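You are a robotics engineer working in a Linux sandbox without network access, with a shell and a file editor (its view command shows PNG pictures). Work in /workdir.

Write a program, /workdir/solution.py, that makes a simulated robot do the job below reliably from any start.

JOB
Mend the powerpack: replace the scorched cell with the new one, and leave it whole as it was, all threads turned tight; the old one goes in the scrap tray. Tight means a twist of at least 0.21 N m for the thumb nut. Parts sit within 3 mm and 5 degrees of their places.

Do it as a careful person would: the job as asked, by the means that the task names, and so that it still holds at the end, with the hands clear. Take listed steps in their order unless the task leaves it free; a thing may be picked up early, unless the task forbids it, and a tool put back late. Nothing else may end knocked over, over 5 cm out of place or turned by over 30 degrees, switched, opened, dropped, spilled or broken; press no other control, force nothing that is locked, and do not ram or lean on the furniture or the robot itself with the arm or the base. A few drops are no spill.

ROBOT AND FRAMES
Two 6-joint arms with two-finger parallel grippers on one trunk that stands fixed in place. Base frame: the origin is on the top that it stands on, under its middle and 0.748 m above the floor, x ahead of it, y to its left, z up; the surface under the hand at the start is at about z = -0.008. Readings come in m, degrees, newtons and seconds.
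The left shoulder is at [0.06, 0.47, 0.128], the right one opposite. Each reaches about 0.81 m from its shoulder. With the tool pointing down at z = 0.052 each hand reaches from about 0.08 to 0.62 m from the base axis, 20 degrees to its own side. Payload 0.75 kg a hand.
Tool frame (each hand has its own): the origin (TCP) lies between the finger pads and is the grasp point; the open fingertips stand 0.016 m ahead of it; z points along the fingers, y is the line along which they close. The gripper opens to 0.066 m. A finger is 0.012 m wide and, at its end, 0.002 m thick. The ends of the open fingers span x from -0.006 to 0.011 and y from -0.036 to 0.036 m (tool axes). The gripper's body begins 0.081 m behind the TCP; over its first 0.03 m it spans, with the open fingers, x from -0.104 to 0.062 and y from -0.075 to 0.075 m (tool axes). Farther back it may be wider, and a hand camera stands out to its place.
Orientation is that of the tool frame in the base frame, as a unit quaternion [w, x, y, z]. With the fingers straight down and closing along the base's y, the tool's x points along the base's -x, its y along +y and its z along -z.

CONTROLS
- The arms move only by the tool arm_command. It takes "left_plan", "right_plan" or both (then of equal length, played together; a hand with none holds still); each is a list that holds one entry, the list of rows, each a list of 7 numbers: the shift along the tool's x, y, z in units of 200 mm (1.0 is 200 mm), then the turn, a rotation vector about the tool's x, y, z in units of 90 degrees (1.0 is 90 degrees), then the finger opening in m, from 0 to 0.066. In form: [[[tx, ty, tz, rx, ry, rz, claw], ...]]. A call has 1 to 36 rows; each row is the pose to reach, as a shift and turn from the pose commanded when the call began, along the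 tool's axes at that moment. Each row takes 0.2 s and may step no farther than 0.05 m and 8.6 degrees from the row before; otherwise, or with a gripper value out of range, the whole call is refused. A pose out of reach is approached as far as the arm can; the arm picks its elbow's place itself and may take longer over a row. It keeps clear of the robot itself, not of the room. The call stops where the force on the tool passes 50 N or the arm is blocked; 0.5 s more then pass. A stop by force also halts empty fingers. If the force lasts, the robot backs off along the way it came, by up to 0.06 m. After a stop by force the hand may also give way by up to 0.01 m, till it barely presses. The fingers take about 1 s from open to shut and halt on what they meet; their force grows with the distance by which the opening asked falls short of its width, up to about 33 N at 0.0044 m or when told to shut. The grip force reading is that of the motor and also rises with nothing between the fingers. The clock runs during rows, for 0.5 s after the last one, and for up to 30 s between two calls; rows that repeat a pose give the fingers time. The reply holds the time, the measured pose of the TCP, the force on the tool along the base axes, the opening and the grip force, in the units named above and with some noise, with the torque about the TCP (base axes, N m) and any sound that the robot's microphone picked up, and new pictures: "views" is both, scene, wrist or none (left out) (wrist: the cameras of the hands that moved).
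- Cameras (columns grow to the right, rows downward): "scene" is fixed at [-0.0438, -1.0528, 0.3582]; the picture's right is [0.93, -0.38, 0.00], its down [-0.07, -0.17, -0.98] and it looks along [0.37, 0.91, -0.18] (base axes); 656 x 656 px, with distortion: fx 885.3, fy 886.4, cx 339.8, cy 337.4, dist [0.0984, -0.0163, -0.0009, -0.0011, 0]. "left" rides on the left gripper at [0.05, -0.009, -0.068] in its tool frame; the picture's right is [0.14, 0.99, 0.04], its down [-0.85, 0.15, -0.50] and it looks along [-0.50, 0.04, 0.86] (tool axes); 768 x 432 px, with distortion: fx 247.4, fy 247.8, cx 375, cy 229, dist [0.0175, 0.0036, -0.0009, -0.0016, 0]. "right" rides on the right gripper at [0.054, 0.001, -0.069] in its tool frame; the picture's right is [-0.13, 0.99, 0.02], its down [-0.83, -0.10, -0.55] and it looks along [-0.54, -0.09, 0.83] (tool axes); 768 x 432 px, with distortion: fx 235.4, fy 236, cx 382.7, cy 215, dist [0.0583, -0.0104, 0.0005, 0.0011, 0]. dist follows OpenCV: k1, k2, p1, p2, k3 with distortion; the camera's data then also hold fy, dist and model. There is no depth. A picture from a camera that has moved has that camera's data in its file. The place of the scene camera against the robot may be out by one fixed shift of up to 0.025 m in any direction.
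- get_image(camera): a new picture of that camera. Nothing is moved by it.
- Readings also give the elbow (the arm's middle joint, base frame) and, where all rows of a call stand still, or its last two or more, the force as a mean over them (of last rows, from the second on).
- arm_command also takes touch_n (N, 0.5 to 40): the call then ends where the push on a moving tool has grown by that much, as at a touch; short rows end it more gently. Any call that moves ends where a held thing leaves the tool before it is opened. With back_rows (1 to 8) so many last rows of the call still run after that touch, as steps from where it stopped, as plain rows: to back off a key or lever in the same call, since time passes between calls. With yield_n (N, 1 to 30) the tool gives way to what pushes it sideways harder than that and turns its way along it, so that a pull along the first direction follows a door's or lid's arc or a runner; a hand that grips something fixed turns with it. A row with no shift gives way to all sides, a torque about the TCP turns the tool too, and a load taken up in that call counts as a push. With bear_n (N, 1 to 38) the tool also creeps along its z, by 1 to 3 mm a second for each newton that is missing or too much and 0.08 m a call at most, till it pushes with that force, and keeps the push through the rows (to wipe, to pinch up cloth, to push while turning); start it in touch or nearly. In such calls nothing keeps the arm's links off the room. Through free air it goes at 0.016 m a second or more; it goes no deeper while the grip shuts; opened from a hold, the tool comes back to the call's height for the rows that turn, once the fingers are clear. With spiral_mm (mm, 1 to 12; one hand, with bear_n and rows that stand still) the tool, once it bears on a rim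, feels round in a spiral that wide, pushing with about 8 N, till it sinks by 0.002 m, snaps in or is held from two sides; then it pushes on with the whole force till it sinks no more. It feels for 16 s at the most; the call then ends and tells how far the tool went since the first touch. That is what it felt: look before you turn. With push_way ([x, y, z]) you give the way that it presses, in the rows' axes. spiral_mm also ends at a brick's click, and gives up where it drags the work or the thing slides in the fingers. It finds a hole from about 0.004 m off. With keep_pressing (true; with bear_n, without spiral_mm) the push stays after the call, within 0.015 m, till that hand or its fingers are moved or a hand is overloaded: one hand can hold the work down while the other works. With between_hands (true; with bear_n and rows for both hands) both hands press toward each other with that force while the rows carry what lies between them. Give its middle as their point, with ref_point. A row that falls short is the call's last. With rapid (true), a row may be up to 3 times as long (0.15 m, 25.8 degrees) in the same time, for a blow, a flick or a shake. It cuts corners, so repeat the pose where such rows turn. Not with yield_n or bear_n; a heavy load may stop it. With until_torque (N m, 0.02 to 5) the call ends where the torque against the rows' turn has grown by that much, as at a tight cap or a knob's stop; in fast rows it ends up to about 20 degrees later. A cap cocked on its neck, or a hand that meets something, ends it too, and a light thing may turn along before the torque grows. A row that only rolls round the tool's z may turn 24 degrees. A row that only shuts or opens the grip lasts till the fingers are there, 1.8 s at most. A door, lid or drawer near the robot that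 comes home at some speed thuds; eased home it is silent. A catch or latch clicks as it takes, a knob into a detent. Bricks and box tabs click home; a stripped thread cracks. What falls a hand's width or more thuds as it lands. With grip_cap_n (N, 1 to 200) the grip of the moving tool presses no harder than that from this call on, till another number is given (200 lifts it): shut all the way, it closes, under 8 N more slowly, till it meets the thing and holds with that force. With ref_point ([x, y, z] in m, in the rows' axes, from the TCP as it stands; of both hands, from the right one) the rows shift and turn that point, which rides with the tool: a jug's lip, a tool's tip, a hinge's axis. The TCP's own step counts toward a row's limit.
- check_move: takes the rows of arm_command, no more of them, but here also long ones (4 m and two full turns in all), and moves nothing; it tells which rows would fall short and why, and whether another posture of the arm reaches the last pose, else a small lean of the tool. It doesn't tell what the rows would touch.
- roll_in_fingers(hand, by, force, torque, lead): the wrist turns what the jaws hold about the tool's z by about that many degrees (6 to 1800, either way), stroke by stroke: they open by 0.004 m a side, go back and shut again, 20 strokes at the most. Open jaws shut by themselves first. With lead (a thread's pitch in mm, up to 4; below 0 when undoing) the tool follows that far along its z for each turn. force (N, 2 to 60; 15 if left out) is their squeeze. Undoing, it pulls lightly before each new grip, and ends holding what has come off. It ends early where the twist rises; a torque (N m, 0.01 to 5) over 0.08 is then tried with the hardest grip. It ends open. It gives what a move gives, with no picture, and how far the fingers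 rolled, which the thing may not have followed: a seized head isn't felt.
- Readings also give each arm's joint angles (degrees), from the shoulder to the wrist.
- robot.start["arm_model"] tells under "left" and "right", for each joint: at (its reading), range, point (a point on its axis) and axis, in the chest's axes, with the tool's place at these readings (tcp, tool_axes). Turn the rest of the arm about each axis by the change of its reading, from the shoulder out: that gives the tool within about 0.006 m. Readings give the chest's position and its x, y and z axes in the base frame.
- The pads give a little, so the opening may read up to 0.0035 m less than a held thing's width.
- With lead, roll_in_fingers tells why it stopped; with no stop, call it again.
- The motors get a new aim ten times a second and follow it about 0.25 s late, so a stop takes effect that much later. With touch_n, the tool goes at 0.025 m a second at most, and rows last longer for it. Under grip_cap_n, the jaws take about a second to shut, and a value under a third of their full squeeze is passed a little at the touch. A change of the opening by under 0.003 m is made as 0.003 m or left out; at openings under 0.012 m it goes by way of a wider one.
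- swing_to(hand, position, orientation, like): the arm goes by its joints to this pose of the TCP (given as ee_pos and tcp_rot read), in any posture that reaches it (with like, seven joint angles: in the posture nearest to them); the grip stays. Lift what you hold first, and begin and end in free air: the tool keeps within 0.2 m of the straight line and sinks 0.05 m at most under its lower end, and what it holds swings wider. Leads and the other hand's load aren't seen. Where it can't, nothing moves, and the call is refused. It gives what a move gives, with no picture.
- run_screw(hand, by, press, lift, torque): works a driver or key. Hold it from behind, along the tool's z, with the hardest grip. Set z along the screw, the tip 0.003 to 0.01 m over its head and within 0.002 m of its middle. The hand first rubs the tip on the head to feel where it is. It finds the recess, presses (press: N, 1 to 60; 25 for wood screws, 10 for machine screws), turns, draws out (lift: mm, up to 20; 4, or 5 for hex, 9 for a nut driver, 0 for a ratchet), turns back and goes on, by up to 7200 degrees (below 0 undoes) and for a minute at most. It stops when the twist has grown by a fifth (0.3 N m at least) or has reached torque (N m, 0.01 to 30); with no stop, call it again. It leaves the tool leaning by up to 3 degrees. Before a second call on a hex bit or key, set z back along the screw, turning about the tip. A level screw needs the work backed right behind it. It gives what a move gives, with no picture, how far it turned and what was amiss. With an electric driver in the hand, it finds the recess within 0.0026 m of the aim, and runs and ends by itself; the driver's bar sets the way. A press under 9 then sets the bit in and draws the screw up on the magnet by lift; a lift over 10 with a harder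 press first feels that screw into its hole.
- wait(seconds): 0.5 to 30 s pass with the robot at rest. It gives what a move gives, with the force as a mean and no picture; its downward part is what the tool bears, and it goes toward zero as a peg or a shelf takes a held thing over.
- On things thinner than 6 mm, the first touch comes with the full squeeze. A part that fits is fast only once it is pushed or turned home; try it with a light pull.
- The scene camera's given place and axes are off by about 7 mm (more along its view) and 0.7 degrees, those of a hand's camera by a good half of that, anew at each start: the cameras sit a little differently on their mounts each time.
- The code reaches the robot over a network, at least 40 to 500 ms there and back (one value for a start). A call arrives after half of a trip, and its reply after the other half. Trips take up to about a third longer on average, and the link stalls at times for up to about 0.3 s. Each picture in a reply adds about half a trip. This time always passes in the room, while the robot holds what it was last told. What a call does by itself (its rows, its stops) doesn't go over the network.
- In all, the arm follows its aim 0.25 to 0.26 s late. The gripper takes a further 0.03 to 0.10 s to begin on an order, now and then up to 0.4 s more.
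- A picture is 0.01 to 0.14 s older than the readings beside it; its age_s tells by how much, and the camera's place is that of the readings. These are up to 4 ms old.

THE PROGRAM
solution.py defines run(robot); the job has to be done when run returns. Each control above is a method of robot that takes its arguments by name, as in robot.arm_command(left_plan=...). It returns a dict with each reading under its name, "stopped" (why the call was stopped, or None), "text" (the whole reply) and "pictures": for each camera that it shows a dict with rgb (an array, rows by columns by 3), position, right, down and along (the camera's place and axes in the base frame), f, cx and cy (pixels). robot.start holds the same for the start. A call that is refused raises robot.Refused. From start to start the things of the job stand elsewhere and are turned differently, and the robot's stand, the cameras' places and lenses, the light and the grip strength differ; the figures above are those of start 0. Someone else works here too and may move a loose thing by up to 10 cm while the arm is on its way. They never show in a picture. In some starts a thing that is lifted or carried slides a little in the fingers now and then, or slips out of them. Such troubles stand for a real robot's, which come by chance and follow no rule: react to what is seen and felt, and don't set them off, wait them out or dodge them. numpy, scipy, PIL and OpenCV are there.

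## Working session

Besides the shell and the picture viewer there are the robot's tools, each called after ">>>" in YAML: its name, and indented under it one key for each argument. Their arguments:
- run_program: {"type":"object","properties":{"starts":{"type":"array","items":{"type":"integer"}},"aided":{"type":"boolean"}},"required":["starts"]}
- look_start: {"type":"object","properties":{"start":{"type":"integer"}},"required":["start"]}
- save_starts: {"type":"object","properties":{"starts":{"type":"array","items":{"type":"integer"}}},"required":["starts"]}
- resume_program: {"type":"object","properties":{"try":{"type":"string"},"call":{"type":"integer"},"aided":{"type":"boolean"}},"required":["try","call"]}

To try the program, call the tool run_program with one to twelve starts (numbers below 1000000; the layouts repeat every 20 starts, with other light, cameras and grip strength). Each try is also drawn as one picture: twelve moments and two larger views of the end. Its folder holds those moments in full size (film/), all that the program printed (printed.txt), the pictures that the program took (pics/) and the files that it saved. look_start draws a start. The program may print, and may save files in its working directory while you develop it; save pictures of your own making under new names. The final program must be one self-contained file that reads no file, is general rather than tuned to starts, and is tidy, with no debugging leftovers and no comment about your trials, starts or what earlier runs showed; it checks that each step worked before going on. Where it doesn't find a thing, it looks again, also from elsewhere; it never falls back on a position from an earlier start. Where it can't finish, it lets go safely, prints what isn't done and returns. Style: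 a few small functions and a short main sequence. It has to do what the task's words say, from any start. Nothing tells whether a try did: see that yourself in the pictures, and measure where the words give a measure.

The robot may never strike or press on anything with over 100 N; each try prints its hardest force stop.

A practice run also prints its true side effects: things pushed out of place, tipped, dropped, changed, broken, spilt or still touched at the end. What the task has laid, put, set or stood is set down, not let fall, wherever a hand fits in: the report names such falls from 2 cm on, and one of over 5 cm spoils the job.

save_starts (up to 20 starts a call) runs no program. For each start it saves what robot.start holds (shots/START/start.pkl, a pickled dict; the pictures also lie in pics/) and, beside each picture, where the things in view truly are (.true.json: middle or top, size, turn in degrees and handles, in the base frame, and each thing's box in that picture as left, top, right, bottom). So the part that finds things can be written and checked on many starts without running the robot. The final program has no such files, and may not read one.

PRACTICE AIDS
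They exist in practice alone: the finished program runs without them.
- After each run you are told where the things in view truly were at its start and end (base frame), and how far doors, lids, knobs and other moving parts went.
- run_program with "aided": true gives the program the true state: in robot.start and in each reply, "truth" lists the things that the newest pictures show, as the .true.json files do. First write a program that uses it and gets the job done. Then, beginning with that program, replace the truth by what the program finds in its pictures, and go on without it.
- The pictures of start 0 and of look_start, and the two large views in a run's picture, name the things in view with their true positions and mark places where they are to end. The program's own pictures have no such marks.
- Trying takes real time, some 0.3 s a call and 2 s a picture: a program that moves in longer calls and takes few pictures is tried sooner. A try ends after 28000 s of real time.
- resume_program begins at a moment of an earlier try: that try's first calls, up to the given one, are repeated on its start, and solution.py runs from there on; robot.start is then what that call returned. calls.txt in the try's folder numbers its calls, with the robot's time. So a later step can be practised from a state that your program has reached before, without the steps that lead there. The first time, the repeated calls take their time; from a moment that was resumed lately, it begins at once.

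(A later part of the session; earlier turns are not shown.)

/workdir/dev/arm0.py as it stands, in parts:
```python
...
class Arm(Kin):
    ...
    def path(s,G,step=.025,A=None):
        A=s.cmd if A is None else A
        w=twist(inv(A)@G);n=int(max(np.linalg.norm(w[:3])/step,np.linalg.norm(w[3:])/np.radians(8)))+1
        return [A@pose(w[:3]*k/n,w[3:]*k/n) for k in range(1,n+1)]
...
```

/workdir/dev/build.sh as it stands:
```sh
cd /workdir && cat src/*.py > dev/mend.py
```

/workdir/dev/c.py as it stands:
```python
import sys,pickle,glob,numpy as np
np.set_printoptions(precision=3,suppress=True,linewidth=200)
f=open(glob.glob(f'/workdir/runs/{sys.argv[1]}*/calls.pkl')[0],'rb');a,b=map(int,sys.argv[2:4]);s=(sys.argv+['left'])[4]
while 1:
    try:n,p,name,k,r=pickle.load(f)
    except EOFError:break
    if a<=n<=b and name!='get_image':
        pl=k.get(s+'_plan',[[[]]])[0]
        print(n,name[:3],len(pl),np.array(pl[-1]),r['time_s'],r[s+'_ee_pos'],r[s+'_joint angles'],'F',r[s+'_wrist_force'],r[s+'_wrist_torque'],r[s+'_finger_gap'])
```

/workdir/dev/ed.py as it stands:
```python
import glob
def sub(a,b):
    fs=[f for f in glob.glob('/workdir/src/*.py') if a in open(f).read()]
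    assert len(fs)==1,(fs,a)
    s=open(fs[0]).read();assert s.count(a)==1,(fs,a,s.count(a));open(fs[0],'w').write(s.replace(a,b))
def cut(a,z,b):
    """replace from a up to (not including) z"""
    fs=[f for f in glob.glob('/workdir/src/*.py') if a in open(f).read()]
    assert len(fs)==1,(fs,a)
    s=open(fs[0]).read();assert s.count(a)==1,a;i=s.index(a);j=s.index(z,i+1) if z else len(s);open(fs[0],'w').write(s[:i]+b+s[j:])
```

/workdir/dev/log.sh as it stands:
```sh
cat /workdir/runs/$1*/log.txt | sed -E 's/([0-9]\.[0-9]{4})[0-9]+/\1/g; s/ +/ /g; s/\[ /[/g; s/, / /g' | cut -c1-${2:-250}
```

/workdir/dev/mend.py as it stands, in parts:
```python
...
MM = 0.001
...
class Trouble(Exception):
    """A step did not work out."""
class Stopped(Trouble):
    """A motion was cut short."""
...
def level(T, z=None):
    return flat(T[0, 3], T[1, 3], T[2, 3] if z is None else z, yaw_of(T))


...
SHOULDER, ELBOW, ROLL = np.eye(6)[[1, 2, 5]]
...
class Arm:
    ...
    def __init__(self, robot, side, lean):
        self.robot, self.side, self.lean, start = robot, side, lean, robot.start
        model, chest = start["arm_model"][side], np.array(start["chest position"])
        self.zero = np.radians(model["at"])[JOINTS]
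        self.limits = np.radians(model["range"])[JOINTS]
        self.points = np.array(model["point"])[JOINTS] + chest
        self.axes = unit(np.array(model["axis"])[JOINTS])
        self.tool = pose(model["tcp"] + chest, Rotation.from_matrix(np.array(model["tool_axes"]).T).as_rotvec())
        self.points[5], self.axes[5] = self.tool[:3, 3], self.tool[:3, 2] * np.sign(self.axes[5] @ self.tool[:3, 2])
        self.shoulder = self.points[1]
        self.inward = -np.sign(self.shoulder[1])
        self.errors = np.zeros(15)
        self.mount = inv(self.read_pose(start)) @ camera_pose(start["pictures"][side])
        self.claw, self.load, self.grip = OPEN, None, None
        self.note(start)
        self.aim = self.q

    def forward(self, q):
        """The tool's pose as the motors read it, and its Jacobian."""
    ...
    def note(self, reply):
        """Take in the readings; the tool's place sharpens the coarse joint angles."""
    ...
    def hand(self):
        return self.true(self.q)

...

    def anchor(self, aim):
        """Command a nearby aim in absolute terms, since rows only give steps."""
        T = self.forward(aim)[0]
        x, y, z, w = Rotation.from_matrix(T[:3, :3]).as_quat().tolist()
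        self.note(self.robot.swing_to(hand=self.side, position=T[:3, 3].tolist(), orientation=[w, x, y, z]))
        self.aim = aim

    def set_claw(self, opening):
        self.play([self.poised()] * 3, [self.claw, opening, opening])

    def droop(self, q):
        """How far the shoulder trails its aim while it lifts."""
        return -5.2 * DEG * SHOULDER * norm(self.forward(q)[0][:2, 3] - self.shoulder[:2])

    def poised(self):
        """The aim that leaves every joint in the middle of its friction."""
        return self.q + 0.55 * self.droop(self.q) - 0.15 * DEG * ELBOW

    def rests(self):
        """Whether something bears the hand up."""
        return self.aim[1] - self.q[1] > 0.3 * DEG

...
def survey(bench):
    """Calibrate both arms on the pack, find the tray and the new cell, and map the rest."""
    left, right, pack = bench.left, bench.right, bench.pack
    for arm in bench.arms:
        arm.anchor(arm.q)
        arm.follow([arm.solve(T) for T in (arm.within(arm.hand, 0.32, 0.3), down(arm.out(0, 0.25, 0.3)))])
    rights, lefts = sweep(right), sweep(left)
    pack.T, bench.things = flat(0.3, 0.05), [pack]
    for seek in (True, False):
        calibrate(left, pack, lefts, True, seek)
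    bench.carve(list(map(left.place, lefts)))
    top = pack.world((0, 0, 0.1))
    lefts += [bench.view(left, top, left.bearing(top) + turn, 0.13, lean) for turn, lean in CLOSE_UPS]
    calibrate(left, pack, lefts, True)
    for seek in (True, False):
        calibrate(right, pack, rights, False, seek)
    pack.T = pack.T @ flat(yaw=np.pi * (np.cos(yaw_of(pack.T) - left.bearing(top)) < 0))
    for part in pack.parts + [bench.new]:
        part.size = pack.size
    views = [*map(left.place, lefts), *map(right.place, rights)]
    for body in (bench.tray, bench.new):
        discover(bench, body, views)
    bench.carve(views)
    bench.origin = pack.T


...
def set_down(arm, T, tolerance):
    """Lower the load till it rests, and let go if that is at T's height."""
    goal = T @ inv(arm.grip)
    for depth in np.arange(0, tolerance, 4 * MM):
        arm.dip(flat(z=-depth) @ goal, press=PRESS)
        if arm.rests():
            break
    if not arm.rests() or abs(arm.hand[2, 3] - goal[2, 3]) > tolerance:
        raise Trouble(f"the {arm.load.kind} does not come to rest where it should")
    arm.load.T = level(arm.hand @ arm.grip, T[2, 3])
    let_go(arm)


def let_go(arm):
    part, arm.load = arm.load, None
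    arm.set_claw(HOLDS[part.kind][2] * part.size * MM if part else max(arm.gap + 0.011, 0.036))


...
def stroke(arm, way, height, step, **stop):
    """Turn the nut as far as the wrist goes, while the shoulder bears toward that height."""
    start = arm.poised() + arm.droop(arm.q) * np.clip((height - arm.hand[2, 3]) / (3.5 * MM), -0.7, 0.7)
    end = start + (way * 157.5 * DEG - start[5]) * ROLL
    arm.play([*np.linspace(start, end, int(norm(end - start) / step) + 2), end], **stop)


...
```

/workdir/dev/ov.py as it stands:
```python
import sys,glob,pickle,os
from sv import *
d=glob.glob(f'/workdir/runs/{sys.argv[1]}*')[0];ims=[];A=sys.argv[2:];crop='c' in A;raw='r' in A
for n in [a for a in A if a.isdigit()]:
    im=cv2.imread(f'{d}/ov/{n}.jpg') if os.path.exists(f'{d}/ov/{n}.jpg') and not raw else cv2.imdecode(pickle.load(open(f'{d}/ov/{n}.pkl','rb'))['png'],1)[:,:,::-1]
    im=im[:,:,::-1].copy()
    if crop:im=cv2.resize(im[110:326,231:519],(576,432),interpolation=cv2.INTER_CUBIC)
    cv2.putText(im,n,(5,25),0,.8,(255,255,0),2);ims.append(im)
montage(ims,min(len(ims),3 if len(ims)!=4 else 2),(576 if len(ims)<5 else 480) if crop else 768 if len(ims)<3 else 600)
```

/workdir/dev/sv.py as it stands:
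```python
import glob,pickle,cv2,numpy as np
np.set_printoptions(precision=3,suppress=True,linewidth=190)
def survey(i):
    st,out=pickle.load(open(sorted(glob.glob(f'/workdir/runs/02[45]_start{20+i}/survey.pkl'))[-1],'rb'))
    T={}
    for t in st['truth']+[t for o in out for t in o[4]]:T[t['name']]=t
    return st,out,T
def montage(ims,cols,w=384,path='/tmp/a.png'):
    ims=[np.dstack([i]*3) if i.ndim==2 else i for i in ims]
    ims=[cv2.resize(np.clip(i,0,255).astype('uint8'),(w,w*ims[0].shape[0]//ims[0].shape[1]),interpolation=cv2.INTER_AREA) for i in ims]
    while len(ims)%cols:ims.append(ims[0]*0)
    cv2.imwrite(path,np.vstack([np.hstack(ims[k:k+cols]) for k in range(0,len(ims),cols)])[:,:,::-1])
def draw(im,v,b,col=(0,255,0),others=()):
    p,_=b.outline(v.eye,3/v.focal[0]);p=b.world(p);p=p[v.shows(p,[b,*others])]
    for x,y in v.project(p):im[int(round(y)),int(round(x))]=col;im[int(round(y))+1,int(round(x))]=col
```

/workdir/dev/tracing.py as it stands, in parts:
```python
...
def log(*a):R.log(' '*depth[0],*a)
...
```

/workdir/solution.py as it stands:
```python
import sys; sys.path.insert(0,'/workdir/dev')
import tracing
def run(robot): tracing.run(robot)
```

```bash
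cd /workdir; sh dev/log.sh 028 150 | tail -n +16 | grep -v "> l[oi]\|set_down\|> grasp" | head -150
```

```text
[60 p27] discover cell [65.7 -297.7 -6.9 0. 0. 41.6]
[60 p27] === STEP 1 bring_pack_into_reach t138 cpu41
[62 p28] match pack 0.78 c0.77 d [0.3 -0.2 0.4 -0.1 -0.1 -0. ] err[-4.4 -0.6 3.5] tilt0
[64 p29] match pack 0.64 c0.50 d [0.7 0.7 -0.6 0.2 -0.4 -0.1] err[-3.6 -1.1 2.9] tilt0
[68 p29] dip [-0.5 1.9 -1.6 0. 0.1 0.2] lag-0.27
[69 p29] set_claw gap 0.0231
[70 p29] slide [-2.5 -3.9 -7.5 0.2 0.5 -1.5] lag-3.25
[71 p29] dip [-2.8 -2.1 -2.4 0.2 0.5 -1.3] lag-1.08
[74 p30] match pack 0.00 c0.09 d [-0. 0. 0. 0. 0. 0.] err[19.1 -117.1 2.9] tilt0
[76 p31] match pack 0.00 c0.06 d [-0. 0. 0. 0. 0. 0.] err[19.1 -117.1 2.9] tilt0
[78 p32] match pack 0.60 c0.60 d [-110.8 -37.8 -1. 0.1 -0.1 13.8] err[-2.9 -2. 2. ] tilt0
[80 p33] match pack 0.72 c0.77 d [-0.6 1.1 1.2 0.5 0. -0.2] err[-2.2 -1.1 3.2] tilt0
[80 p33] === STEP 2 take_off nut t220 cpu51
[80 p33] spot [320. 470. -6.9 0. 0. 0. ]
[82 p34] match pack 0.72 c0.77 d [-0.1 1.3 0.1 0.5 0. 0. ] err[-2.2 -1.1 3.3] tilt0
[84 p35] match nut 0.77 c1.00 d [-1. 0.7 1.7 0.1 -0.2 9.3] err[-3.7 -1.3 4.4] tilt0
[90 p35] dip [-0.5 1.5 0.5 -0.5 -0.5 -0. ] lag-0.47
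[91 p35] set_claw gap 0.0279
[92 p35] stroke [298.4 10.6 141.2 93.7] gap 0.0279 lag[0. -1.8 -0.7 0.1 0.6 0.5]
[94 p35] stroke [298. 10.8 140.7 93.5] gap 0.0279 lag[-0. -2.9 -0.6 0.1 0.4 0.5]
[96 p35] stroke [296.2 11.3 141.4 93.5] gap 0.0279 lag[-0.1 -2.9 -0.7 0.1 0.3 0.4]
[98 p35] stroke [294.3 11.5 141.6 93. ] gap 0.0279 lag[-0.1 -3. -0.4 0.1 0.1 0.6]
[100 p35] stroke [289.9 12.7 143.6 92.7] gap 0.0279 lag[-0.2 -2.8 -0.6 -0.2 -0.2 0.5]
[102 p35] stroke [286.2 13.7 144.1 92.5] gap 0.0279 lag[-0.1 -2.9 -0.6 0. 0. 0.5]
[104 p35] stroke [282.3 14.4 149.3 92.2] gap 0.0277 lag[-0. -2.2 -0.5 -0.2 -0. 0.5]
[106 p35] arm_command STOP stopped in row 7 (left hand): the held thing left the tool; the commanded pose is now the measured one
[106 p35] TROUBLE in stroke stopped in row 7 (left hand): the held thing left the tool; the commanded pose is now the measured one
[107 p35] spot [320. 470. -6.9 0. 0. 0. ]
[109 p36] match pack 0.78 c0.83 d [1.3 -6.9 -0.2 -0.1 0. -7.9] err[-3.2 -0.2 3.1] tilt0
[111 p37] match nut 0.79 c1.00 d [-0.4 1. 7.1 0. -0.3 18.8] err[-4. -1.7 3.7] tilt0
[116 p37] dip [0.9 0.7 15.3 -1.7 -0.9 -0.2] lag0.88
[116 p37] TROUBLE in grasp the fingers do not get round the nut
[116 p37] spot [320. 470. -6.9 0. 0. 0. ]
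[118 p38] match pack 0.76 c0.77 d [-0.1 -0.7 0.2 -0.2 0. -0. ] err[-3.7 -0.1 3.3] tilt0
[120 p39] match nut 0.77 c1.00 d [-0.7 0.9 7.2 0.1 -0.2 18.6] err[-3.8 -1.6 3.9] tilt0
[123 p39] dip [0.5 0.6 12.9 -1.2 -0.7 -0.2] lag0.72
[123 p39] TROUBLE in grasp the fingers do not get round the nut
[123 p39] spot [320. 470. -6.9 0. 0. 0. ]
[125 p40] match pack 0.75 c0.74 d [0.1 -0.4 -0. -0.2 -0. 0. ] err[-3.6 -0.3 3.3] tilt0
[127 p41] match nut 0.79 c1.00 d [-0.4 0.9 7. 0. -0.2 18.7] err[-4. -1.5 3.7] tilt0
[134 p41] dip [0.2 0.6 13.3 -1.2 -0.5 -0.1] lag0.63
[134 p41] TROUBLE in grasp the fingers do not get round the nut
[134 p41] spot [320. 470. -6.9 0. 0. 0. ]
[136 p42] match pack 0.75 c0.75 d [-0.4 -0.3 -0.1 -0.2 0.1 -0. ] err[-3.3 0.2 3.2] tilt0
[138 p43] match nut 0.77 c1.00 d [-0.5 1.3 7.1 0. -0.3 18.8] err[-3.9 -1.7 3.8] tilt0
[141 p43] dip [0.6 0.8 16.3 -1.9 -1.1 -0.2] lag0.99
[141 p43] TROUBLE in grasp the fingers do not get round the nut
[141 p43] END t427 cpu61
```

```bash
cd /workdir && python dev/c.py 028_start17 85 116 | cut -c1-200; cd dev; python ov.py 028 35 37
```

```text
85 arm 7 [ 0.002  0.003  0.147  0.026 -0.028 -0.103  0.039] 233.7 [0.3006, 0.0124, 0.1676] [62.4, 30.8, 0.0, 56.9, -0.4, 88.6, -133.4] F [-5.5, 12.1, -3.1] [0.08, -0.05, -0.02] 0.0391
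86 arm 10 [-0.001 -0.001 -0.062 -0.011  0.01  -0.     0.039] 236.6 [0.3002, 0.0102, 0.1716] [62.6, 30.8, 0.0, 56.2, -0.4, 88.9, -133.0] F [-0.2, -1.7, -0.6] [-0.07, 0.04, -0.02] 0.0391
87 arm 10 [ 0.002  0.002  0.004 -0.     0.002  0.     0.039] 239.3 [0.301, 0.0104, 0.1696] [62.6, 30.8, 0.0, 56.6, -0.5, 88.5, -133.0] F [0.2, -0.9, -1.4] [-0.19, -0.13, 0.02] 0.0391
88 arm 10 [ 0.    -0.001  0.01   0.    -0.     0.001  0.039] 242.0 [0.3011, 0.0108, 0.168] [62.6, 30.8, 0.0, 56.9, -0.7, 88.2, -133.0] F [-2.8, 5.2, -3.5] [-0.18, -0.15, -0.03] 0.0391
89 arm 10 [-0.     0.001  0.009  0.     0.001  0.     0.039] 244.7 [0.3015, 0.0095, 0.1666] [62.6, 30.8, 0.0, 57.1, -0.6, 87.6, -133.0] F [1.3, -2.9, -0.3] [-0.08, -0.04, 0.04] 0.0391
90 arm 12 [-0.004 -0.003  0.171  0.029 -0.027  0.     0.039] 247.8 [0.3014, 0.0097, 0.1405] [62.5, 33.4, 0.0, 57.6, -0.6, 87.6, -133.0] F [-8.5, 15.4, -5.7] [-0.22, -0.09, 0.03] 0.0391
91 arm 3 [-0.005 -0.006 -0.034 -0.005  0.004 -0.     0.   ] 249.5 [0.3005, 0.0087, 0.1406] [62.6, 33.4, 0.0, 57.6, -0.4, 87.5, -133.0] F [3.0, -6.2, 0.6] [-0.23, -0.04, -0.01] 0.0279
92 arm 15 [-0.003  0.005 -0.032 -0.004  0.009  0.773  0.   ] 253.2 [0.3009, 0.009, 0.1411] [62.6, 33.1, 0.0, 58.1, -0.5, 86.9, 157.0] F [2.8, -6.9, 0.1] [0.26, -0.18, -0.04] 0.0279
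93 arm 19 [-0.001 -0.002  0.029  0.001 -0.003 -0.495  0.   ] 258.2 [0.3005, 0.0087, 0.1389] [62.6, 33.1, 0.0, 58.5, -0.4, 86.5, -157.9] F [4.4, -8.6, 1.8] [0.04, 0.15, 0.04] 0.0277
94 arm 16 [-0.001  0.002 -0.075 -0.001  0.022  0.495  0.   ] 262.1 [0.3005, 0.0092, 0.1406] [62.7, 32.7, 0.0, 58.9, -0.6, 86.1, 157.0] F [5.8, -12.3, -1.9] [-0.08, -0.33, -0.03] 0.0279
95 arm 19 [-0.004  0.001  0.078  0.002 -0.018 -0.493  0.   ] 267.1 [0.2996, 0.0091, 0.1394] [62.7, 32.6, 0.0, 59.3, -0.6, 85.9, -158.0] F [-2.9, 6.3, 0.1] [-0.35, -0.02, 0.02] 0.0277
96 arm 16 [-0.003  0.002 -0.08   0.     0.021  0.495  0.   ] 271.0 [0.2987, 0.0097, 0.1413] [62.9, 32.1, 0.0, 59.8, -0.7, 85.6, 157.1] F [3.4, -7.5, -0.6] [-0.09, -0.3, -0.05] 0.0279
97 arm 19 [-0.005  0.006  0.076  0.001 -0.018 -0.494  0.   ] 276.0 [0.2978, 0.0094, 0.1401] [63.0, 32.1, 0.0, 60.0, -0.8, 85.5, -157.4] F [-3.6, 7.1, -0.6] [-0.3, -0.01, 0.04] 0.0277
98 arm 16 [-0.002  0.003 -0.079  0.     0.02   0.497  0.   ] 279.9 [0.2967, 0.0099, 0.1415] [63.1, 31.8, 0.0, 60.2, -0.9, 85.4, 156.9] F [6.0, -13.1, 0.2] [-0.07, -0.32, -0.08] 0.0279
99 arm 19 [-0.004  0.007  0.078  0.001 -0.02  -0.492  0.   ] 284.9 [0.2955, 0.01, 0.1413] [63.3, 31.6, 0.0, 60.5, -1.0, 85.2, -157.8] F [0.4, -1.5, -0.5] [-0.14, -0.09, 0.02] 0.0277
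100 arm 16 [-0.004  0.003 -0.084  0.001  0.022  0.495  0.   ] 288.9 [0.2924, 0.0111, 0.1435] [63.5, 31.1, 0.0, 61.0, -0.8, 85.4, 157.0] F [5.2, -13.1, 0.1] [0.28, -0.03, -0.06] 0.0279
101 arm 19 [-0.008  0.017  0.073 -0.002 -0.023 -0.492  0.   ] 293.9 [0.29, 0.011, 0.1421] [63.7, 31.1, 0.0, 61.3, -0.7, 85.3, -158.0] F [5.0, -12.6, 8.2] [0.38, 0.22, 0.05] 0.0277
102 arm 16 [-0.008  0.007 -0.077 -0.001  0.019  0.496  0.   ] 297.8 [0.2887, 0.012, 0.144] [63.8, 30.6, 0.0, 61.8, -0.8, 85.3, 157.0] F [2.4, -6.2, -4.5] [-0.12, -0.36, -0.03] 0.0279
103 arm 19 [-0.007  0.008  0.074  0.    -0.021 -0.493  0.   ] 303.1 [0.2861, 0.0115, 0.1412] [64.0, 30.6, 0.0, 62.3, -0.6, 84.9, -157.8] F [2.0, -4.1, 0.6] [-0.17, 0.06, 0.01] 0.0279
104 arm 16 [-0.008  0.009 -0.069 -0.002  0.019  0.497  0.   ] 307.0 [0.2847, 0.0127, 0.1492] [64.0, 29.5, 0.0, 62.6, -0.4, 84.9, 157.0] F [6.0, -12.2, 3.4] [0.3, 0.12, -0.02] 0.0277
105 arm 19 [-0.006  0.007  0.043 -0.002 -0.013 -0.494  0.   ] 311.9 [0.2828, 0.0113, 0.1485] [64.2, 29.5, 0.0, 62.8, -0.2, 84.6, -157.6] F [4.2, -11.6, 5.3] [0.01, -0.02, 0.03] 0.0279
106 arm 16 [-0.003  0.012  0.044 -0.003 -0.008  0.496  0.   ] 314.4 [0.2963, 0.02, 0.1484] [62.9, 29.4, 0.0, 62.9, -1.7, 85.0, -39.7] F [1.8, -4.4, 2.1] [0.2, 0.03, 0.02] 0.0
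107 arm 3 [-0.001  0.003 -0.068 -0.011 -0.014 -0.001  0.036] 316.1 [0.2985, 0.021, 0.1496] [62.7, 29.3, 0.0, 62.9, -1.7, 85.0, -39.8] F [5.8, -9.7, 0.4] [0.17, 0.01, -0.02] 0.0359
108 arm 12 [ 0.531 -0.141 -0.399  0.017  0.009 -0.212  0.036] 319.7 [0.2883, 0.1329, 0.2304] [56.1, 7.7, 0.0, 79.9, -0.3, 90.1, -27.9] F [7.5, -11.9, 5.9] [0.23, 0.15, -0.07] 0.0359
110 arm 31 [-0.596 -0.114  0.187 -0.068 -0.017  1.367  0.039] 328.1 [0.2813, 0.0093, 0.1917] [64.6, 26.9, 0.0, 58.9, -0.6, 87.5, -142.3] F [8.0, -17.7, 5.4] [0.24, 0.07, 0.02] 0.0391
112 arm 9 [ 0.001  0.005  0.117  0.028 -0.026 -0.209  0.039] 331.1 [0.2808, 0.0097, 0.1845] [64.6, 28.2, 0.0, 58.2, -0.5, 88.7, -123.7] F [-7.1, 15.3, -6.7] [-0.19, -0.13, -0.09] 0.0391
113 arm 10 [ 0.    -0.001 -0.095 -0.023  0.013  0.003  0.039] 333.8 [0.281, 0.0088, 0.186] [64.6, 28.0, 0.0, 58.3, -0.4, 88.4, -123.7] F [0.0, -0.1, -3.9] [-0.08, -0.12, 0.04] 0.0391
114 arm 10 [-0.001  0.     0.001 -0.    -0.001 -0.001  0.039] 336.6 [0.2811, 0.0079, 0.187] [64.6, 27.9, 0.0, 58.1, -0.3, 88.2, -123.7] F [3.5, -6.8, -1.6] [-0.14, -0.14, 0.03] 0.0391
115 arm 10 [-0.001  0.001 -0.003 -0.    -0.     0.001  0.039] 339.3 [0.2805, 0.0088, 0.1875] [64.6, 27.9, 0.0, 58.1, -0.3, 88.6, -123.7] F [3.5, -5.9, -0.5] [0.19, 0.08, -0.04] 0.0391
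116 arm 16 [-0.001 -0.008  0.228  0.049 -0.03  -0.     0.039] 343.2 [0.2825, 0.0063, 0.1607] [64.6, 30.9, 0.0, 58.0, -0.5, 88.4, -123.7] F [-3.6, 6.2, -0.8] [-0.12, -0.01, -0.01] 0.0391
```

View /tmp/a.png

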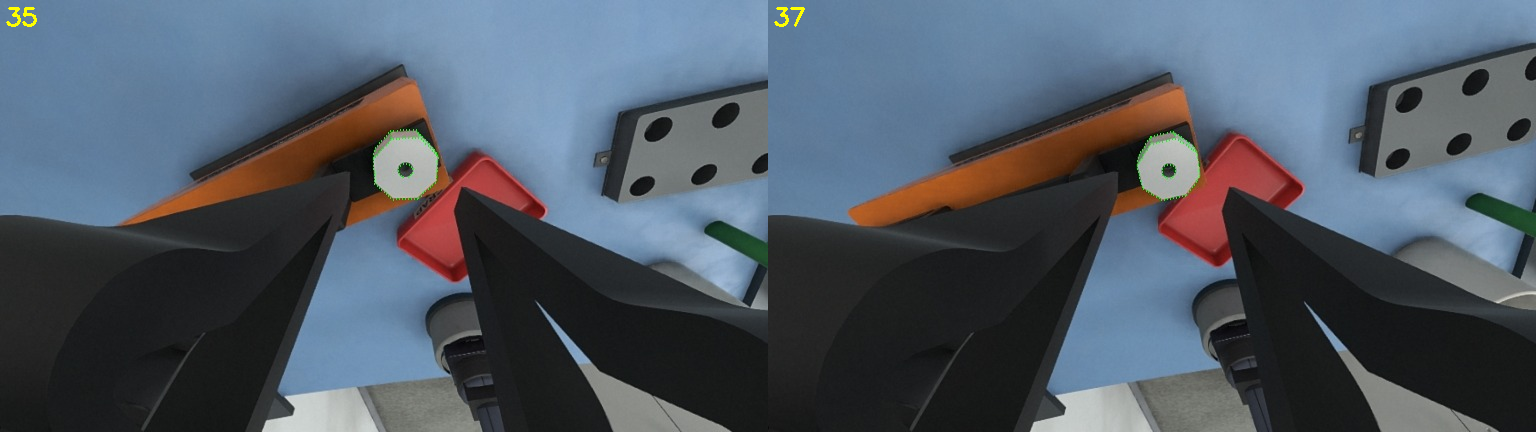

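```bash
cd /workdir && cat > dev/peek.py <<'E'
import cv2,numpy as np
def run(robot):
    ims=[]
    for c in('left','right','scene'):
        r=robot.get_image(camera=c);im=r['pictures'][c]['rgb']
        ims.append(im if c!='scene' else cv2.resize(im[200:524,100:600],(666,432)))
        if c=='left':print([(t['name'],t['centre'],t['yaw'],t['tilt']) for t in r.get('truth',[]) if t['name'] not in('leaflet','mug','pack scrap')])
    cv2.imwrite('/tmp/a.png',np.hstack(ims)[:,:,::-1]);cv2.imwrite('peek.png',np.hstack(ims)[:,:,::-1])
E
cp dev/peek.py solution.py
```

```text
(no output)
```

>>> resume_program:
  try: "028_start17"
  call: 116
  aided: true

```text
start 17: the program ran to its end; ended at 344 s after 3 calls; force stops 0; side effects: none; picture: runs/029_start17/film.png
truly, at the start (base frame, m): powerpack base middle [0.316, -0.011, 0.06], turned -98.0 degrees; cell middle [0.073, -0.294, 0.025], turned 7.0 degrees; pack hood middle [0.316, -0.011, 0.054], turned -98.0 degrees; carrying handle middle [0.316, -0.011, 0.126], turned -98.0 degrees; thumb nut middle [0.328, 0.083, 0.127], turned 132.0 degrees; thumb nut middle [0.303, -0.104, 0.125], turned -98.0 degrees; pack scrap top [0.177, -0.03, -0.006], turned 123.0 degrees; scrap tray middle [0.177, -0.03, 0.005], turned 123.0 degrees; leaflet middle [0.579, -0.003, 0.121], turned -96.0 degrees; mug middle [-0.016, -0.24, 0.038], turned 174.0 degrees
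truly, at the end (base frame, m): powerpack base middle [0.286, 0.103, 0.06], turned -92.0 degrees; cell middle [0.073, -0.294, 0.025], turned 7.0 degrees; pack hood middle [0.286, 0.103, 0.054], turned -92.0 degrees; carrying handle middle [0.287, 0.104, 0.126], turned -92.0 degrees; thumb nut middle [0.289, 0.198, 0.127], turned 138.0 degrees; thumb nut middle [0.283, 0.009, 0.131], turned -76.0 degrees; pack scrap top [0.177, -0.03, -0.006], turned 123.0 degrees; scrap tray middle [0.177, -0.03, 0.005], turned 123.0 degrees; leaflet middle [0.579, -0.003, 0.121], turned -96.0 degrees; mug middle [-0.016, -0.24, 0.038], turned 174.0 degrees
[('powerpack base', [0.286, 0.103, 0.06], -92.0, 0), ('cell', [0.073, -0.294, 0.025], 7.0, 0), ('pack hood', [0.286, 0.103, 0.054], -92.0, 0), ('carrying handle', [0.287, 0.104, 0.126], -92.0, 0), ('thumb nut', [0.289, 0.198, 0.127], 138.0, 0), ('thumb nut', [0.283, 0.009, 0.131], -76.0, 0), ('scrap tray', [0.177, -0.03, 0.005], 123.0, 0)]
```

View /workdir/runs/029_start17/peek.png

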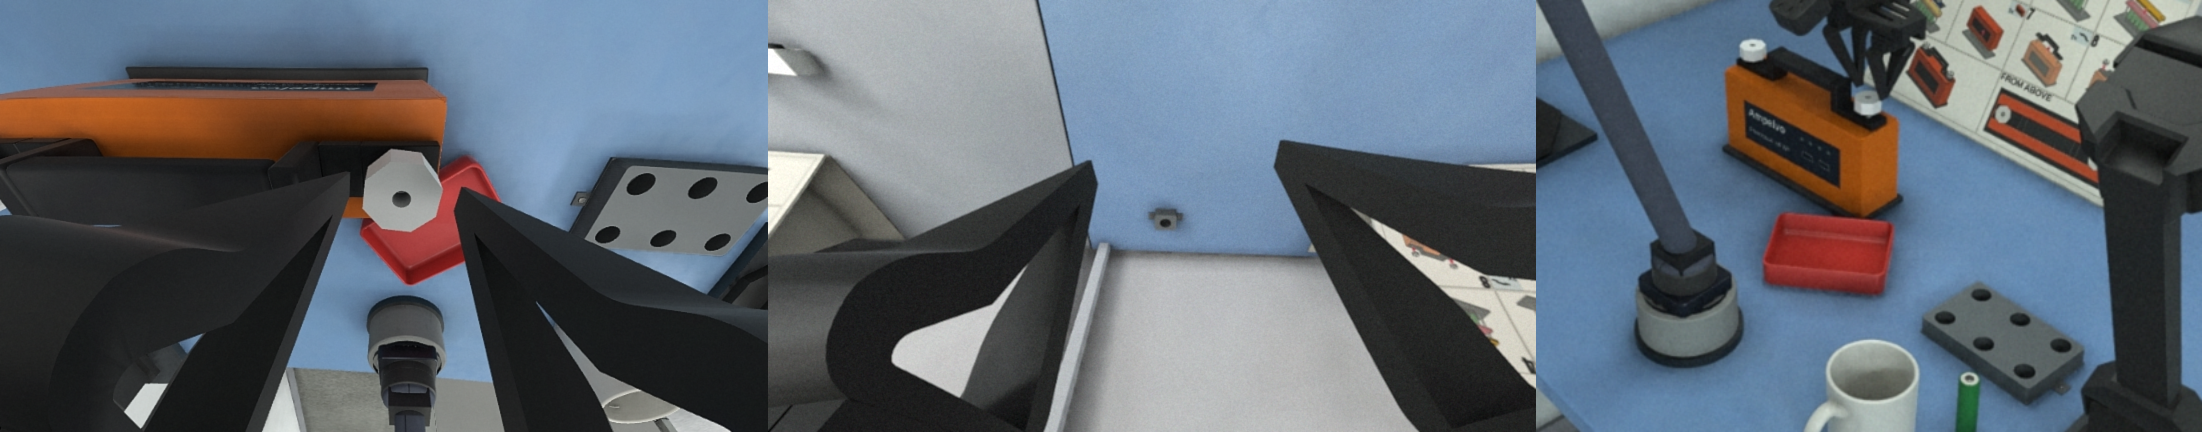

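```bash
cd /workdir/dev && python - <<'E'
from ed import *
sub('''                self.aim = self.q
                raise Stopped(self.reply["stopped"])''','''                why = self.reply["stopped"]
                self.anchor()
                raise Stopped(why)''')
cut('    def anchor(','    def set_claw','''    def anchor(self):
        """Command the present pose in absolute terms, since rows only give steps."""
        self.aim, T = self.q, self.forward(self.q)[0]
        x, y, z, w = Rotation.from_matrix(T[:3, :3]).as_quat().tolist()
        self.note(self.robot.swing_to(hand=self.side, position=T[:3, 3].tolist(), orientation=[w, x, y, z]))

''')
sub('arm.anchor(arm.q)','arm.anchor()')
sub('''    def rests(self):''','''    def steady(self, pull=0.0):
        """The present aim with the shoulder poised, or pulling up by a share of its friction."""
        return self.aim + SHOULDER * (self.poised() - self.aim) + pull * self.droop(self.q)

    def rests(self):''')
sub('start = arm.poised() + arm.droop(arm.q) * np.clip((height - arm.hand[2, 3]) / (3.5 * MM), -0.7, 0.7)','start = arm.steady(np.clip((height - arm.hand[2, 3]) / (3.5 * MM), -0.7, 0.3))')
sub('''    start = arm.poised()
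    flats''','''    start = arm.steady()
    flats''')
sub('''        let_go(arm)
    raise Trouble("the pack does''','''        let_go(arm)
        pack.T = level(T, pack.T[2, 3])
    raise Trouble("the pack does''')
E
cd .. && sh dev/build.sh && cat > dev/go.sh <<'E'
# go.sh [RUN STEP] [stop] : write the dev solution
sh /workdir/dev/build.sh; cd /workdir
A=""; if [ -n "$2" ]; then D=$(basename $(ls -d runs/$1* | head -1)); A=",resume=('$D',$2)"; [ -n "$3" ] && A="$A,stop=$3"; grep "STEP $2 " runs/$D/log.txt; fi
printf "import sys; sys.path.insert(0,'/workdir/dev')\nimport tracing\ndef run(robot): tracing.run(robot$A)\n" > solution.py
E
cat > dev/lg.sh <<'E'
# lg.sh RUN [from step] [to step]
sh /workdir/dev/log.sh $1 ${4:-140} | awk -v a=${2:-1} -v b=${3:-99} '/=== STEP/{s=$5} s>=a&&s<=b' | grep -v "> l[oia]\|> set_down\|> grasp\|> enter"
E
sh dev/go.sh 028 2
```

```text
[80 p33]  === STEP 2 take_off nut t220 cpu51
```

>>> resume_program:
  try: "028_start17"
  call: 80
  aided: true

```text
start 17: the program ran to its end; ended at 835 s after 222 calls; force stops 0; side effects: none; picture: runs/030_start17/film.png
truly, at the start (base frame, m): powerpack base middle [0.316, -0.011, 0.06], turned -98.0 degrees; cell middle [0.073, -0.294, 0.025], turned 7.0 degrees; pack hood middle [0.316, -0.011, 0.054], turned -98.0 degrees; carrying handle middle [0.316, -0.011, 0.126], turned -98.0 degrees; thumb nut middle [0.328, 0.083, 0.127], turned 132.0 degrees; thumb nut middle [0.303, -0.104, 0.125], turned -98.0 degrees; pack scrap top [0.177, -0.03, -0.006], turned 123.0 degrees; scrap tray middle [0.177, -0.03, 0.005], turned 123.0 degrees; leaflet middle [0.579, -0.003, 0.121], turned -96.0 degrees; mug middle [-0.016, -0.24, 0.038], turned 174.0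 degrees
truly, at the end (base frame, m): powerpack base middle [0.29, 0.108, 0.06], turned -86.0 degrees; cell middle [0.285, 0.175, 0.036], turned -86.0 degrees; cell middle [0.287, 0.148, 0.036], turned -86.0 degrees; cell middle [0.289, 0.121, 0.036], turned -86.0 degrees; cell middle [0.073, -0.294, 0.025], turned 7.0 degrees; cell middle [0.293, 0.068, 0.036], turned -85.0 degrees; cell middle [0.295, 0.041, 0.036], turned -86.0 degrees; contact bar middle [0.403, 0.219, -0.005], turned -90.0 degrees; spacer pad middle [0.226, 0.049, 0.01], turned -67.0 degrees; charging board middle [0.105, 0.23, -0.003], turned 1.0 degrees; pack hood middle [0.356, 0.383, 0.044], turned 0.0 degrees; carrying handle middle [0.523, 0.443, 0.009], turned -30.0 degrees; scorched cell middle [0.175, -0.031, 0.029], turned -76.0 degrees; pack scrap top [0.177, -0.03, -0.006], turned 123.0 degrees; scrap tray middle [0.177, -0.03, 0.005], turned 123.0 degrees; leaflet middle [0.579, -0.003, 0.121], turned -96.0 degrees
take off pad: stopped in row 8 (left hand): the held thing left the tool; the commanded pose is now the measured one
fit new cell: there is no room for the hand
fit new cell: there is no room for the hand
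fit new cell: there is no room for the hand
fit new cell: there is no room for the hand
fit new cell: there is no room for the hand
Not done: fit new cell, put on bar, put on pad, put on board, put on hood, put on handle, put on nut, put on nut, put pack back, clear hands
```

```bash
cd /workdir; sh dev/lg.sh 030 | head -130
```

```text
[80 p33] === STEP 2 take_off nut t0 cpu1
[80 p33] spot [320. 470. -6.9 0. 0. 0. ]
[82 p34] match pack 0.73 c0.78 d [-0.2 1.2 0.1 0.5 0. 0. ] err[-2.2 -1. 3.2] tilt0
[84 p35] match nut 0.76 c1.00 d [-1.1 0.5 1.9 0.1 -0.2 9.4] err[-3.6 -1. 4.6] tilt0
[93 p35] dip [-0.9 2. -1.7 -0.2 -0.4 -0.2] lag-0.23
[94 p35] set_claw gap 0.0279
[95 p35] stroke [297.9 11.1 139.3 93.6] gap 0.0279 lag[-0.1 -2.1 -0.1 0.1 0.1 0.4]
[97 p35] stroke [294.2 11.8 138.7 93.3] gap 0.0279 lag[-0.3 -2.2 -0.5 -0.3 -0.2 0.5]
[99 p35] stroke [294.3 10. 139.6 93.3] gap 0.03 lag[-0.4 -2.2 -0.5 -0.3 0.3 0.4]
[101 p35] stroke [294.1 9.9 140.6 93.5] gap 0.0298 lag[-0.4 -2.2 -0.4 -0.3 0.2 0.2]
[103 p35] stroke [294.6 9.7 142. 93.4] gap 0.0279 lag[-0.4 -2.1 -0.4 -0.3 0.4 0.3]
[105 p35] stroke [294.5 9.9 142. 93.6] gap 0.0279 lag[-0.5 -2.2 -0.5 -0.1 0.4 0. ]
[107 p35] stroke [295.1 10.3 145.8 93.7] gap 0.0279 lag[-0.4 -2.1 -0.1 -0.1 -0.1 0.1]
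[109 p35] stroke [294.4 10. 144.5 93.4] gap 0.0277 lag[-0.4 -2.1 -0.5 -0.3 0.4 0.3]
[111 p35] stroke [294.4 10.7 145.1 93.4] gap 0.0279 lag[-0.3 -1.9 -0.5 -0.4 0.1 0.4]
[113 p35] stroke [294.3 10.1 146.3 93.3] gap 0.0279 lag[-0.4 -1.3 -0.3 -0.3 0.1 0.4]
[114 p35] slide [-0.7 2.3 -3.8 0.5 0.1 0. ] lag-0.48
[115 p36] match nut 0.65 c1.00 d [1.1 0.1 -1.3 -0.1 -0.6 -2.6] err[-4.6 -1.3 3.9] tilt1
[118 p37] match nut 0.55 c1.00 d [0.9 0.2 -1. 0.3 -1.4 -0.7] err[0.1 -0.1 4.7] tilt8
[120 p37] dip [-3. -0.4 -1.3 0.1 -0.1 0.2] lag0.69
[121 p37] === STEP 3 take_off nut t362 cpu4
[121 p37] spot [380. 455. -6.9 0. 0. 0. ]
[124 p38] match pack 0.73 c0.86 d [0.7 -1.1 -1.2 0.4 0.2 -1.2] err[-2.5 -2.1 2. ] tilt0
[126 p39] match nut 0.82 c1.00 d [0. -1.8 4.5 0.1 -0.3 0.7] err[-3.1 -1.9 4. ] tilt0
[133 p39] dip [-0.9 0.1 -1.6 -0.1 -0.2 -0.2] lag0.01
[134 p39] set_claw gap 0.0277
[135 p39] stroke [280.5 199.2 140.7 105.6] gap 0.0277 lag[0. -1.4 -0.1 0.1 0.1 0.2]
[137 p39] stroke [280.3 199.6 141.5 105.3] gap 0.0279 lag[0. -1.3 -0.3 0.1 0.1 0.4]
[139 p39] stroke [280.3 199.8 142.2 105.4] gap 0.0279 lag[-0. -1.5 -0.2 0.2 0.1 0.3]
[141 p39] stroke [280.1 199.8 142.7 105.3] gap 0.0279 lag[-0. -1.4 -0.3 0.1 0.1 0.4]
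[143 p39] stroke [280. 199.6 143.2 105.6] gap 0.0279 lag[-0. -1.4 -0.3 0.1 0.1 0.1]
[145 p39] stroke [280. 199.7 143.4 105.4] gap 0.0279 lag[0. -1.5 -0.3 0. 0.2 0.3]
[147 p39] stroke [279.9 200.1 144. 105.6] gap 0.0277 lag[-0. -1.4 -0.4 0.1 0.2 0.1]
[149 p39] stroke [279.9 200.1 144.5 105.6] gap 0.0277 lag[0.1 -1.4 -0.4 0. 0.2 0.3]
[151 p39] stroke [279.9 199.7 144.8 105.6] gap 0.0277 lag[-0. -1.5 -0.4 0.1 0.4 0.1]
[153 p39] stroke [279.9 200. 145.3 105.6] gap 0.0277 lag[0.1 -1.5 -0.4 -0. 0.3 0.3]
[154 p39] slide [-2.1 3. -4.9 0.5 0.3 -0. ] lag-1.72
[155 p40] match nut 0.58 c1.00 d [-0.6 0.3 -3.8 0.3 -1.4 0. ] err[-3.4 -0.5 2.3] tilt1
[157 p41] match nut 0.60 c1.00 d [0. 0.1 -2.5 -0.1 1. -0.2] err[-0.8 -1.1 3.1] tilt4
[159 p41] dip [-1.1 1.9 -1.2 0. 0.2 0.2] lag0.87
[160 p41] === STEP 4 take_off handle t503 cpu7
[160 p41] spot [520. 440. -6.9 0. 0. -30. ]
[162 p42] match pack 0.78 c0.79 d [-1.9 0.6 1.1 0.3 -0.1 -0. ] err[-3. -0.8 3.1] tilt0
[164 p43] match handle 0.78 c0.87 d [-0.3 -0. -0.2 0.1 -0.4 0.1] err[-3.9 -0.4 1.8] tilt0
[174 p43] dip [-1.6 2.9 -1.1 -1.3 -0.5 -0. ] lag-0.02
[175 p43] set_claw gap 0.025
[176 p43] slide [-1.6 3.3 -6.1 0.7 0.4 -0. ] lag-2.19
[177 p44] match handle 0.61 c0.87 d [-0.3 -0.6 -0.1 -0.3 -1.4 -0.1] err[-3.4 -0.3 2.7] tilt0
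[179 p45] match handle 0.59 c0.87 d [0.4 0.1 -0.1 0.1 0.1 0. ] err[-2.8 -0.9 8.2] tilt4
[181 p45] dip [-1. 1.6 -1.9 0.1 0.1 -0.1] lag0.91
[182 p45] === STEP 5 take_off hood t556 cpu9
[182 p45] spot [360. 380. -6.9 0. 0. 0. ]
[184 p46] match pack 0.88 c1.00 d [-0.1 0.1 -0.3 -0.1 -0.1 -0.2] err[-3.8 -0.5 2.8] tilt0
[186 p47] match hood 0.91 c0.48 d [1. 0.1 -0. -0. 0.2 0.1] err[-3.5 -2.4 2.5] tilt0
[195 p47] dip [-0.3 1. -0.8 -1. -0.5 0.1] lag-0.10
[196 p47] set_claw gap 0.0596
[197 p47] slide [-2.2 2. -5.9 0.7 0.4 -0.1] lag-0.17
[198 p48] match hood 0.73 c1.00 d [-0.2 1. -0.1 0.5 3.7 0.1] err[-2.2 -3.2 11. ] tilt5
[200 p49] match hood 0.86 c1.00 d [-5.2 -0.4 0. -0.3 0.1 0. ] err[4.1 -2.7 16.8] tilt7
[202 p49] dip [-6.2 2.5 -0.8 -0. 0. 0.2] lag1.05
[203 p49] === STEP 6 take_off board t612 cpu11
[203 p49] spot [100. 230. -6.9 0. 0. 0. ]
[205 p50] match pack 0.71 c0.62 d [-0.3 0.1 1. -0.2 0.4 0.1] err[-3.5 -1. 3.8] tilt0
[207 p51] match board 0.75 c0.69 d [-0. -0.3 -0.8 -0.5 -0. 0. ] err[-3.4 -0.8 2.7] tilt0
[218 p51] dip [-1.6 2.2 -1.6 0. -0.3 -0.1] lag-0.08
[219 p51] set_claw gap 0.042
[220 p51] slide [-3. 3.3 -5.8 0.8 0.7 -0.2] lag-2.30
[221 p52] match board 0.64 c0.50 d [-0. -0.3 -0.1 -0.6 -4.6 -0.2] err[-3.7 -1.4 8. ] tilt3
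[223 p53] match board 0.68 c0.57 d [-0. -0. 0.1 0.1 -0.1 -0.1] err[-4. -2.9 8.6] tilt9
[225 p53] dip [0.4 -2.1 3.5 -1.2 -0.2 0.2] lag1.82
[226 p53] === STEP 7 take_off pad t669 cpu14
[226 p53] spot [100. 155. -6.9 0. 0. 0. ]
[228 p54] match pack 0.90 c1.00 d [-1.6 -0.8 0.1 0. 0.4 0.1] err[-4. -0.3 3.8] tilt0
[230 p55] match pad 0.88 c1.00 d [1.6 0. -0.7 -0.1 0.7 0. ] err[-3.9 -2.8 2.1] tilt0
[239 p55] dip [-2.3 2.3 0.3 -0.6 -0.4 -0.1] lag-0.04
[240 p55] set_claw gap 0.0376
[241 p55] slide [-1.4 3.5 -5.6 0.8 0.4 0. ] lag-2.24
[242 p56] match pad 0.93 c1.00 d [2.2 -0.3 -0.7 0.1 -1.1 -0.1] err[-2.5 -3.2 2.6] tilt1
[243 p56] arm_command STOP stopped in row 8 (left hand): the held thing left the tool; the commanded pose is now the measured one
[244 p56] TROUBLE in lay stopped in row 8 (left hand): the held thing left the tool; the commanded pose is now the measured one
[247 p57] match pad 0.51 c0.70 d [48.7 -51.3 0.3 -0.5 0. -6.3] err[-17.8 -10.3 3.4] tilt90
[249 p58] match pad 0.46 c0.55 d [-12.5 7.7 0.2 0. 0. -0. ] err[-15.4 4.2 3.6] tilt90
[249 p58] === STEP 8 take_off bar t720 cpu18
[249 p58] spot [400. 215. -6.9 0. 0. -90. ]
[251 p59] match pack 0.90 c1.00 d [-1.5 -0.5 0.4 0.3 0.4 -0.1] err[-3.7 0.3 4.3] tilt0
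[253 p60] match bar 0.90 c1.00 d [1. 0.2 -0.8 -0.2 0.4 -0.1] err[-3.9 -1.6 2.9] tilt0
[257 p60] dip [0.3 0.3 -0.2 -0.2 0.1 0.1] lag-0.17
[258 p60] set_claw gap 0.0378
[259 p60] slide [-1.6 2.9 -5.7 0.7 0.4 -0.2] lag-2.30
[260 p61] match bar 0.93 c0.76 d [2. 0.7 -1.2 0. -1.9 0.2] err[-2.9 -3.4 5. ] tilt1
[262 p62] match bar 0.93 c0.78 d [-0.1 0. 0. 0.1 -0. 0. ] err[-2.6 -4.3 8.7] tilt5
[264 p62] dip [-0.1 -0. -1.7 -0. 0.1 -0.1] lag0.76
[265 p62] === STEP 9 scrap_old_cell t758 cpu22
[267 p63] match pack 0.60 c1.00 d [-1.1 0.2 -0.9 -0.1 0.1 -0.2] err[-4.1 -0.5 3.3] tilt0
[272 p65] find_scorched (np.float64(12.5) 10)
[274 p66] match pack 0.59 c1.00 d [0.4 0.3 -0.3 -0.1 -0. 0.1] err[-3.6 -1. 3. ] tilt0
[276 p67] match old cell 0.50 c0.99 d [-0.1 -0.3 -0.5 0.2 0. -2.5] err[-3.7 -1.3 2.2] tilt0
[280 p67] dip [0.4 0.5 -1.1 -0. -0.2 -0.3] lag-0.31
[281 p67] set_claw gap 0.0181
[282 p67] slide [-0.1 1.6 -3.7 0.6 0.4 0. ] lag-2.08
[283 p68] match old cell 0.50 c1.00 d [2.7 0.7 -3. -0.7 -0.2 -0.3] err[-3.6 -1.6 -0.7] tilt3
[285 p69] match tray 0.69 c0.67 d [7.9 -2.6 -6.7 -0. 0.4 -0.4] err[-4.5 -4.3 -3.6] tilt0
[287 p70] match old cell 0.68 c1.00 d [2.3 0.9 -0.8 0.7 -1.5 0.1] err[-2.4 -6.9 0.8] tilt7
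[289 p70] dip [-0.8 1. 3.8 -0.7 -0.3 0.3] lag1.46
[292 p71] match tray 0.68 c0.55 d [3.6 -2.9 -6.2 0.3 -0.6 0.3] err[-4.9 -9.1 -9.8] tilt0
[292 p71] === STEP 10 fit_new_cell t821 cpu25
[294 p72] match pack 0.60 c1.00 d [-0. -0.3 0.1 -0.1 0. 0. ] err[-3.7 -1. 3.1] tilt0
[294 p72] TROUBLE in locate there is no room for the hand
[296 p73] match pack 0.61 c1.00 d [-0.5 -0.1 -0.1 0. 0. -0. ] err[-3.7 -0.5 3. ] tilt0
[296 p73] TROUBLE in locate there is no room for the hand
[298 p74] match pack 0.61 c1.00 d [0. 0. 0.1 0. 0. 0. ] err[-3.7 -0.5 3.1] tilt0
[298 p74] TROUBLE in locate there is no room for the hand
[300 p75] match pack 0.60 c1.00 d [0.5 0.1 -0. -0. -0.1 -0.1] err[-3.7 -1.1 3.1] tilt0
[300 p75] TROUBLE in locate there is no room for the hand
[302 p76] match pack 0.60 c1.00 d [0. -0.3 0.1 -0.1 -0. -0.1] err[-3.9 -0.9 3.2] tilt0
[302 p76] TROUBLE in locate there is no room for the hand
[302 p76] END t834 cpu28
```

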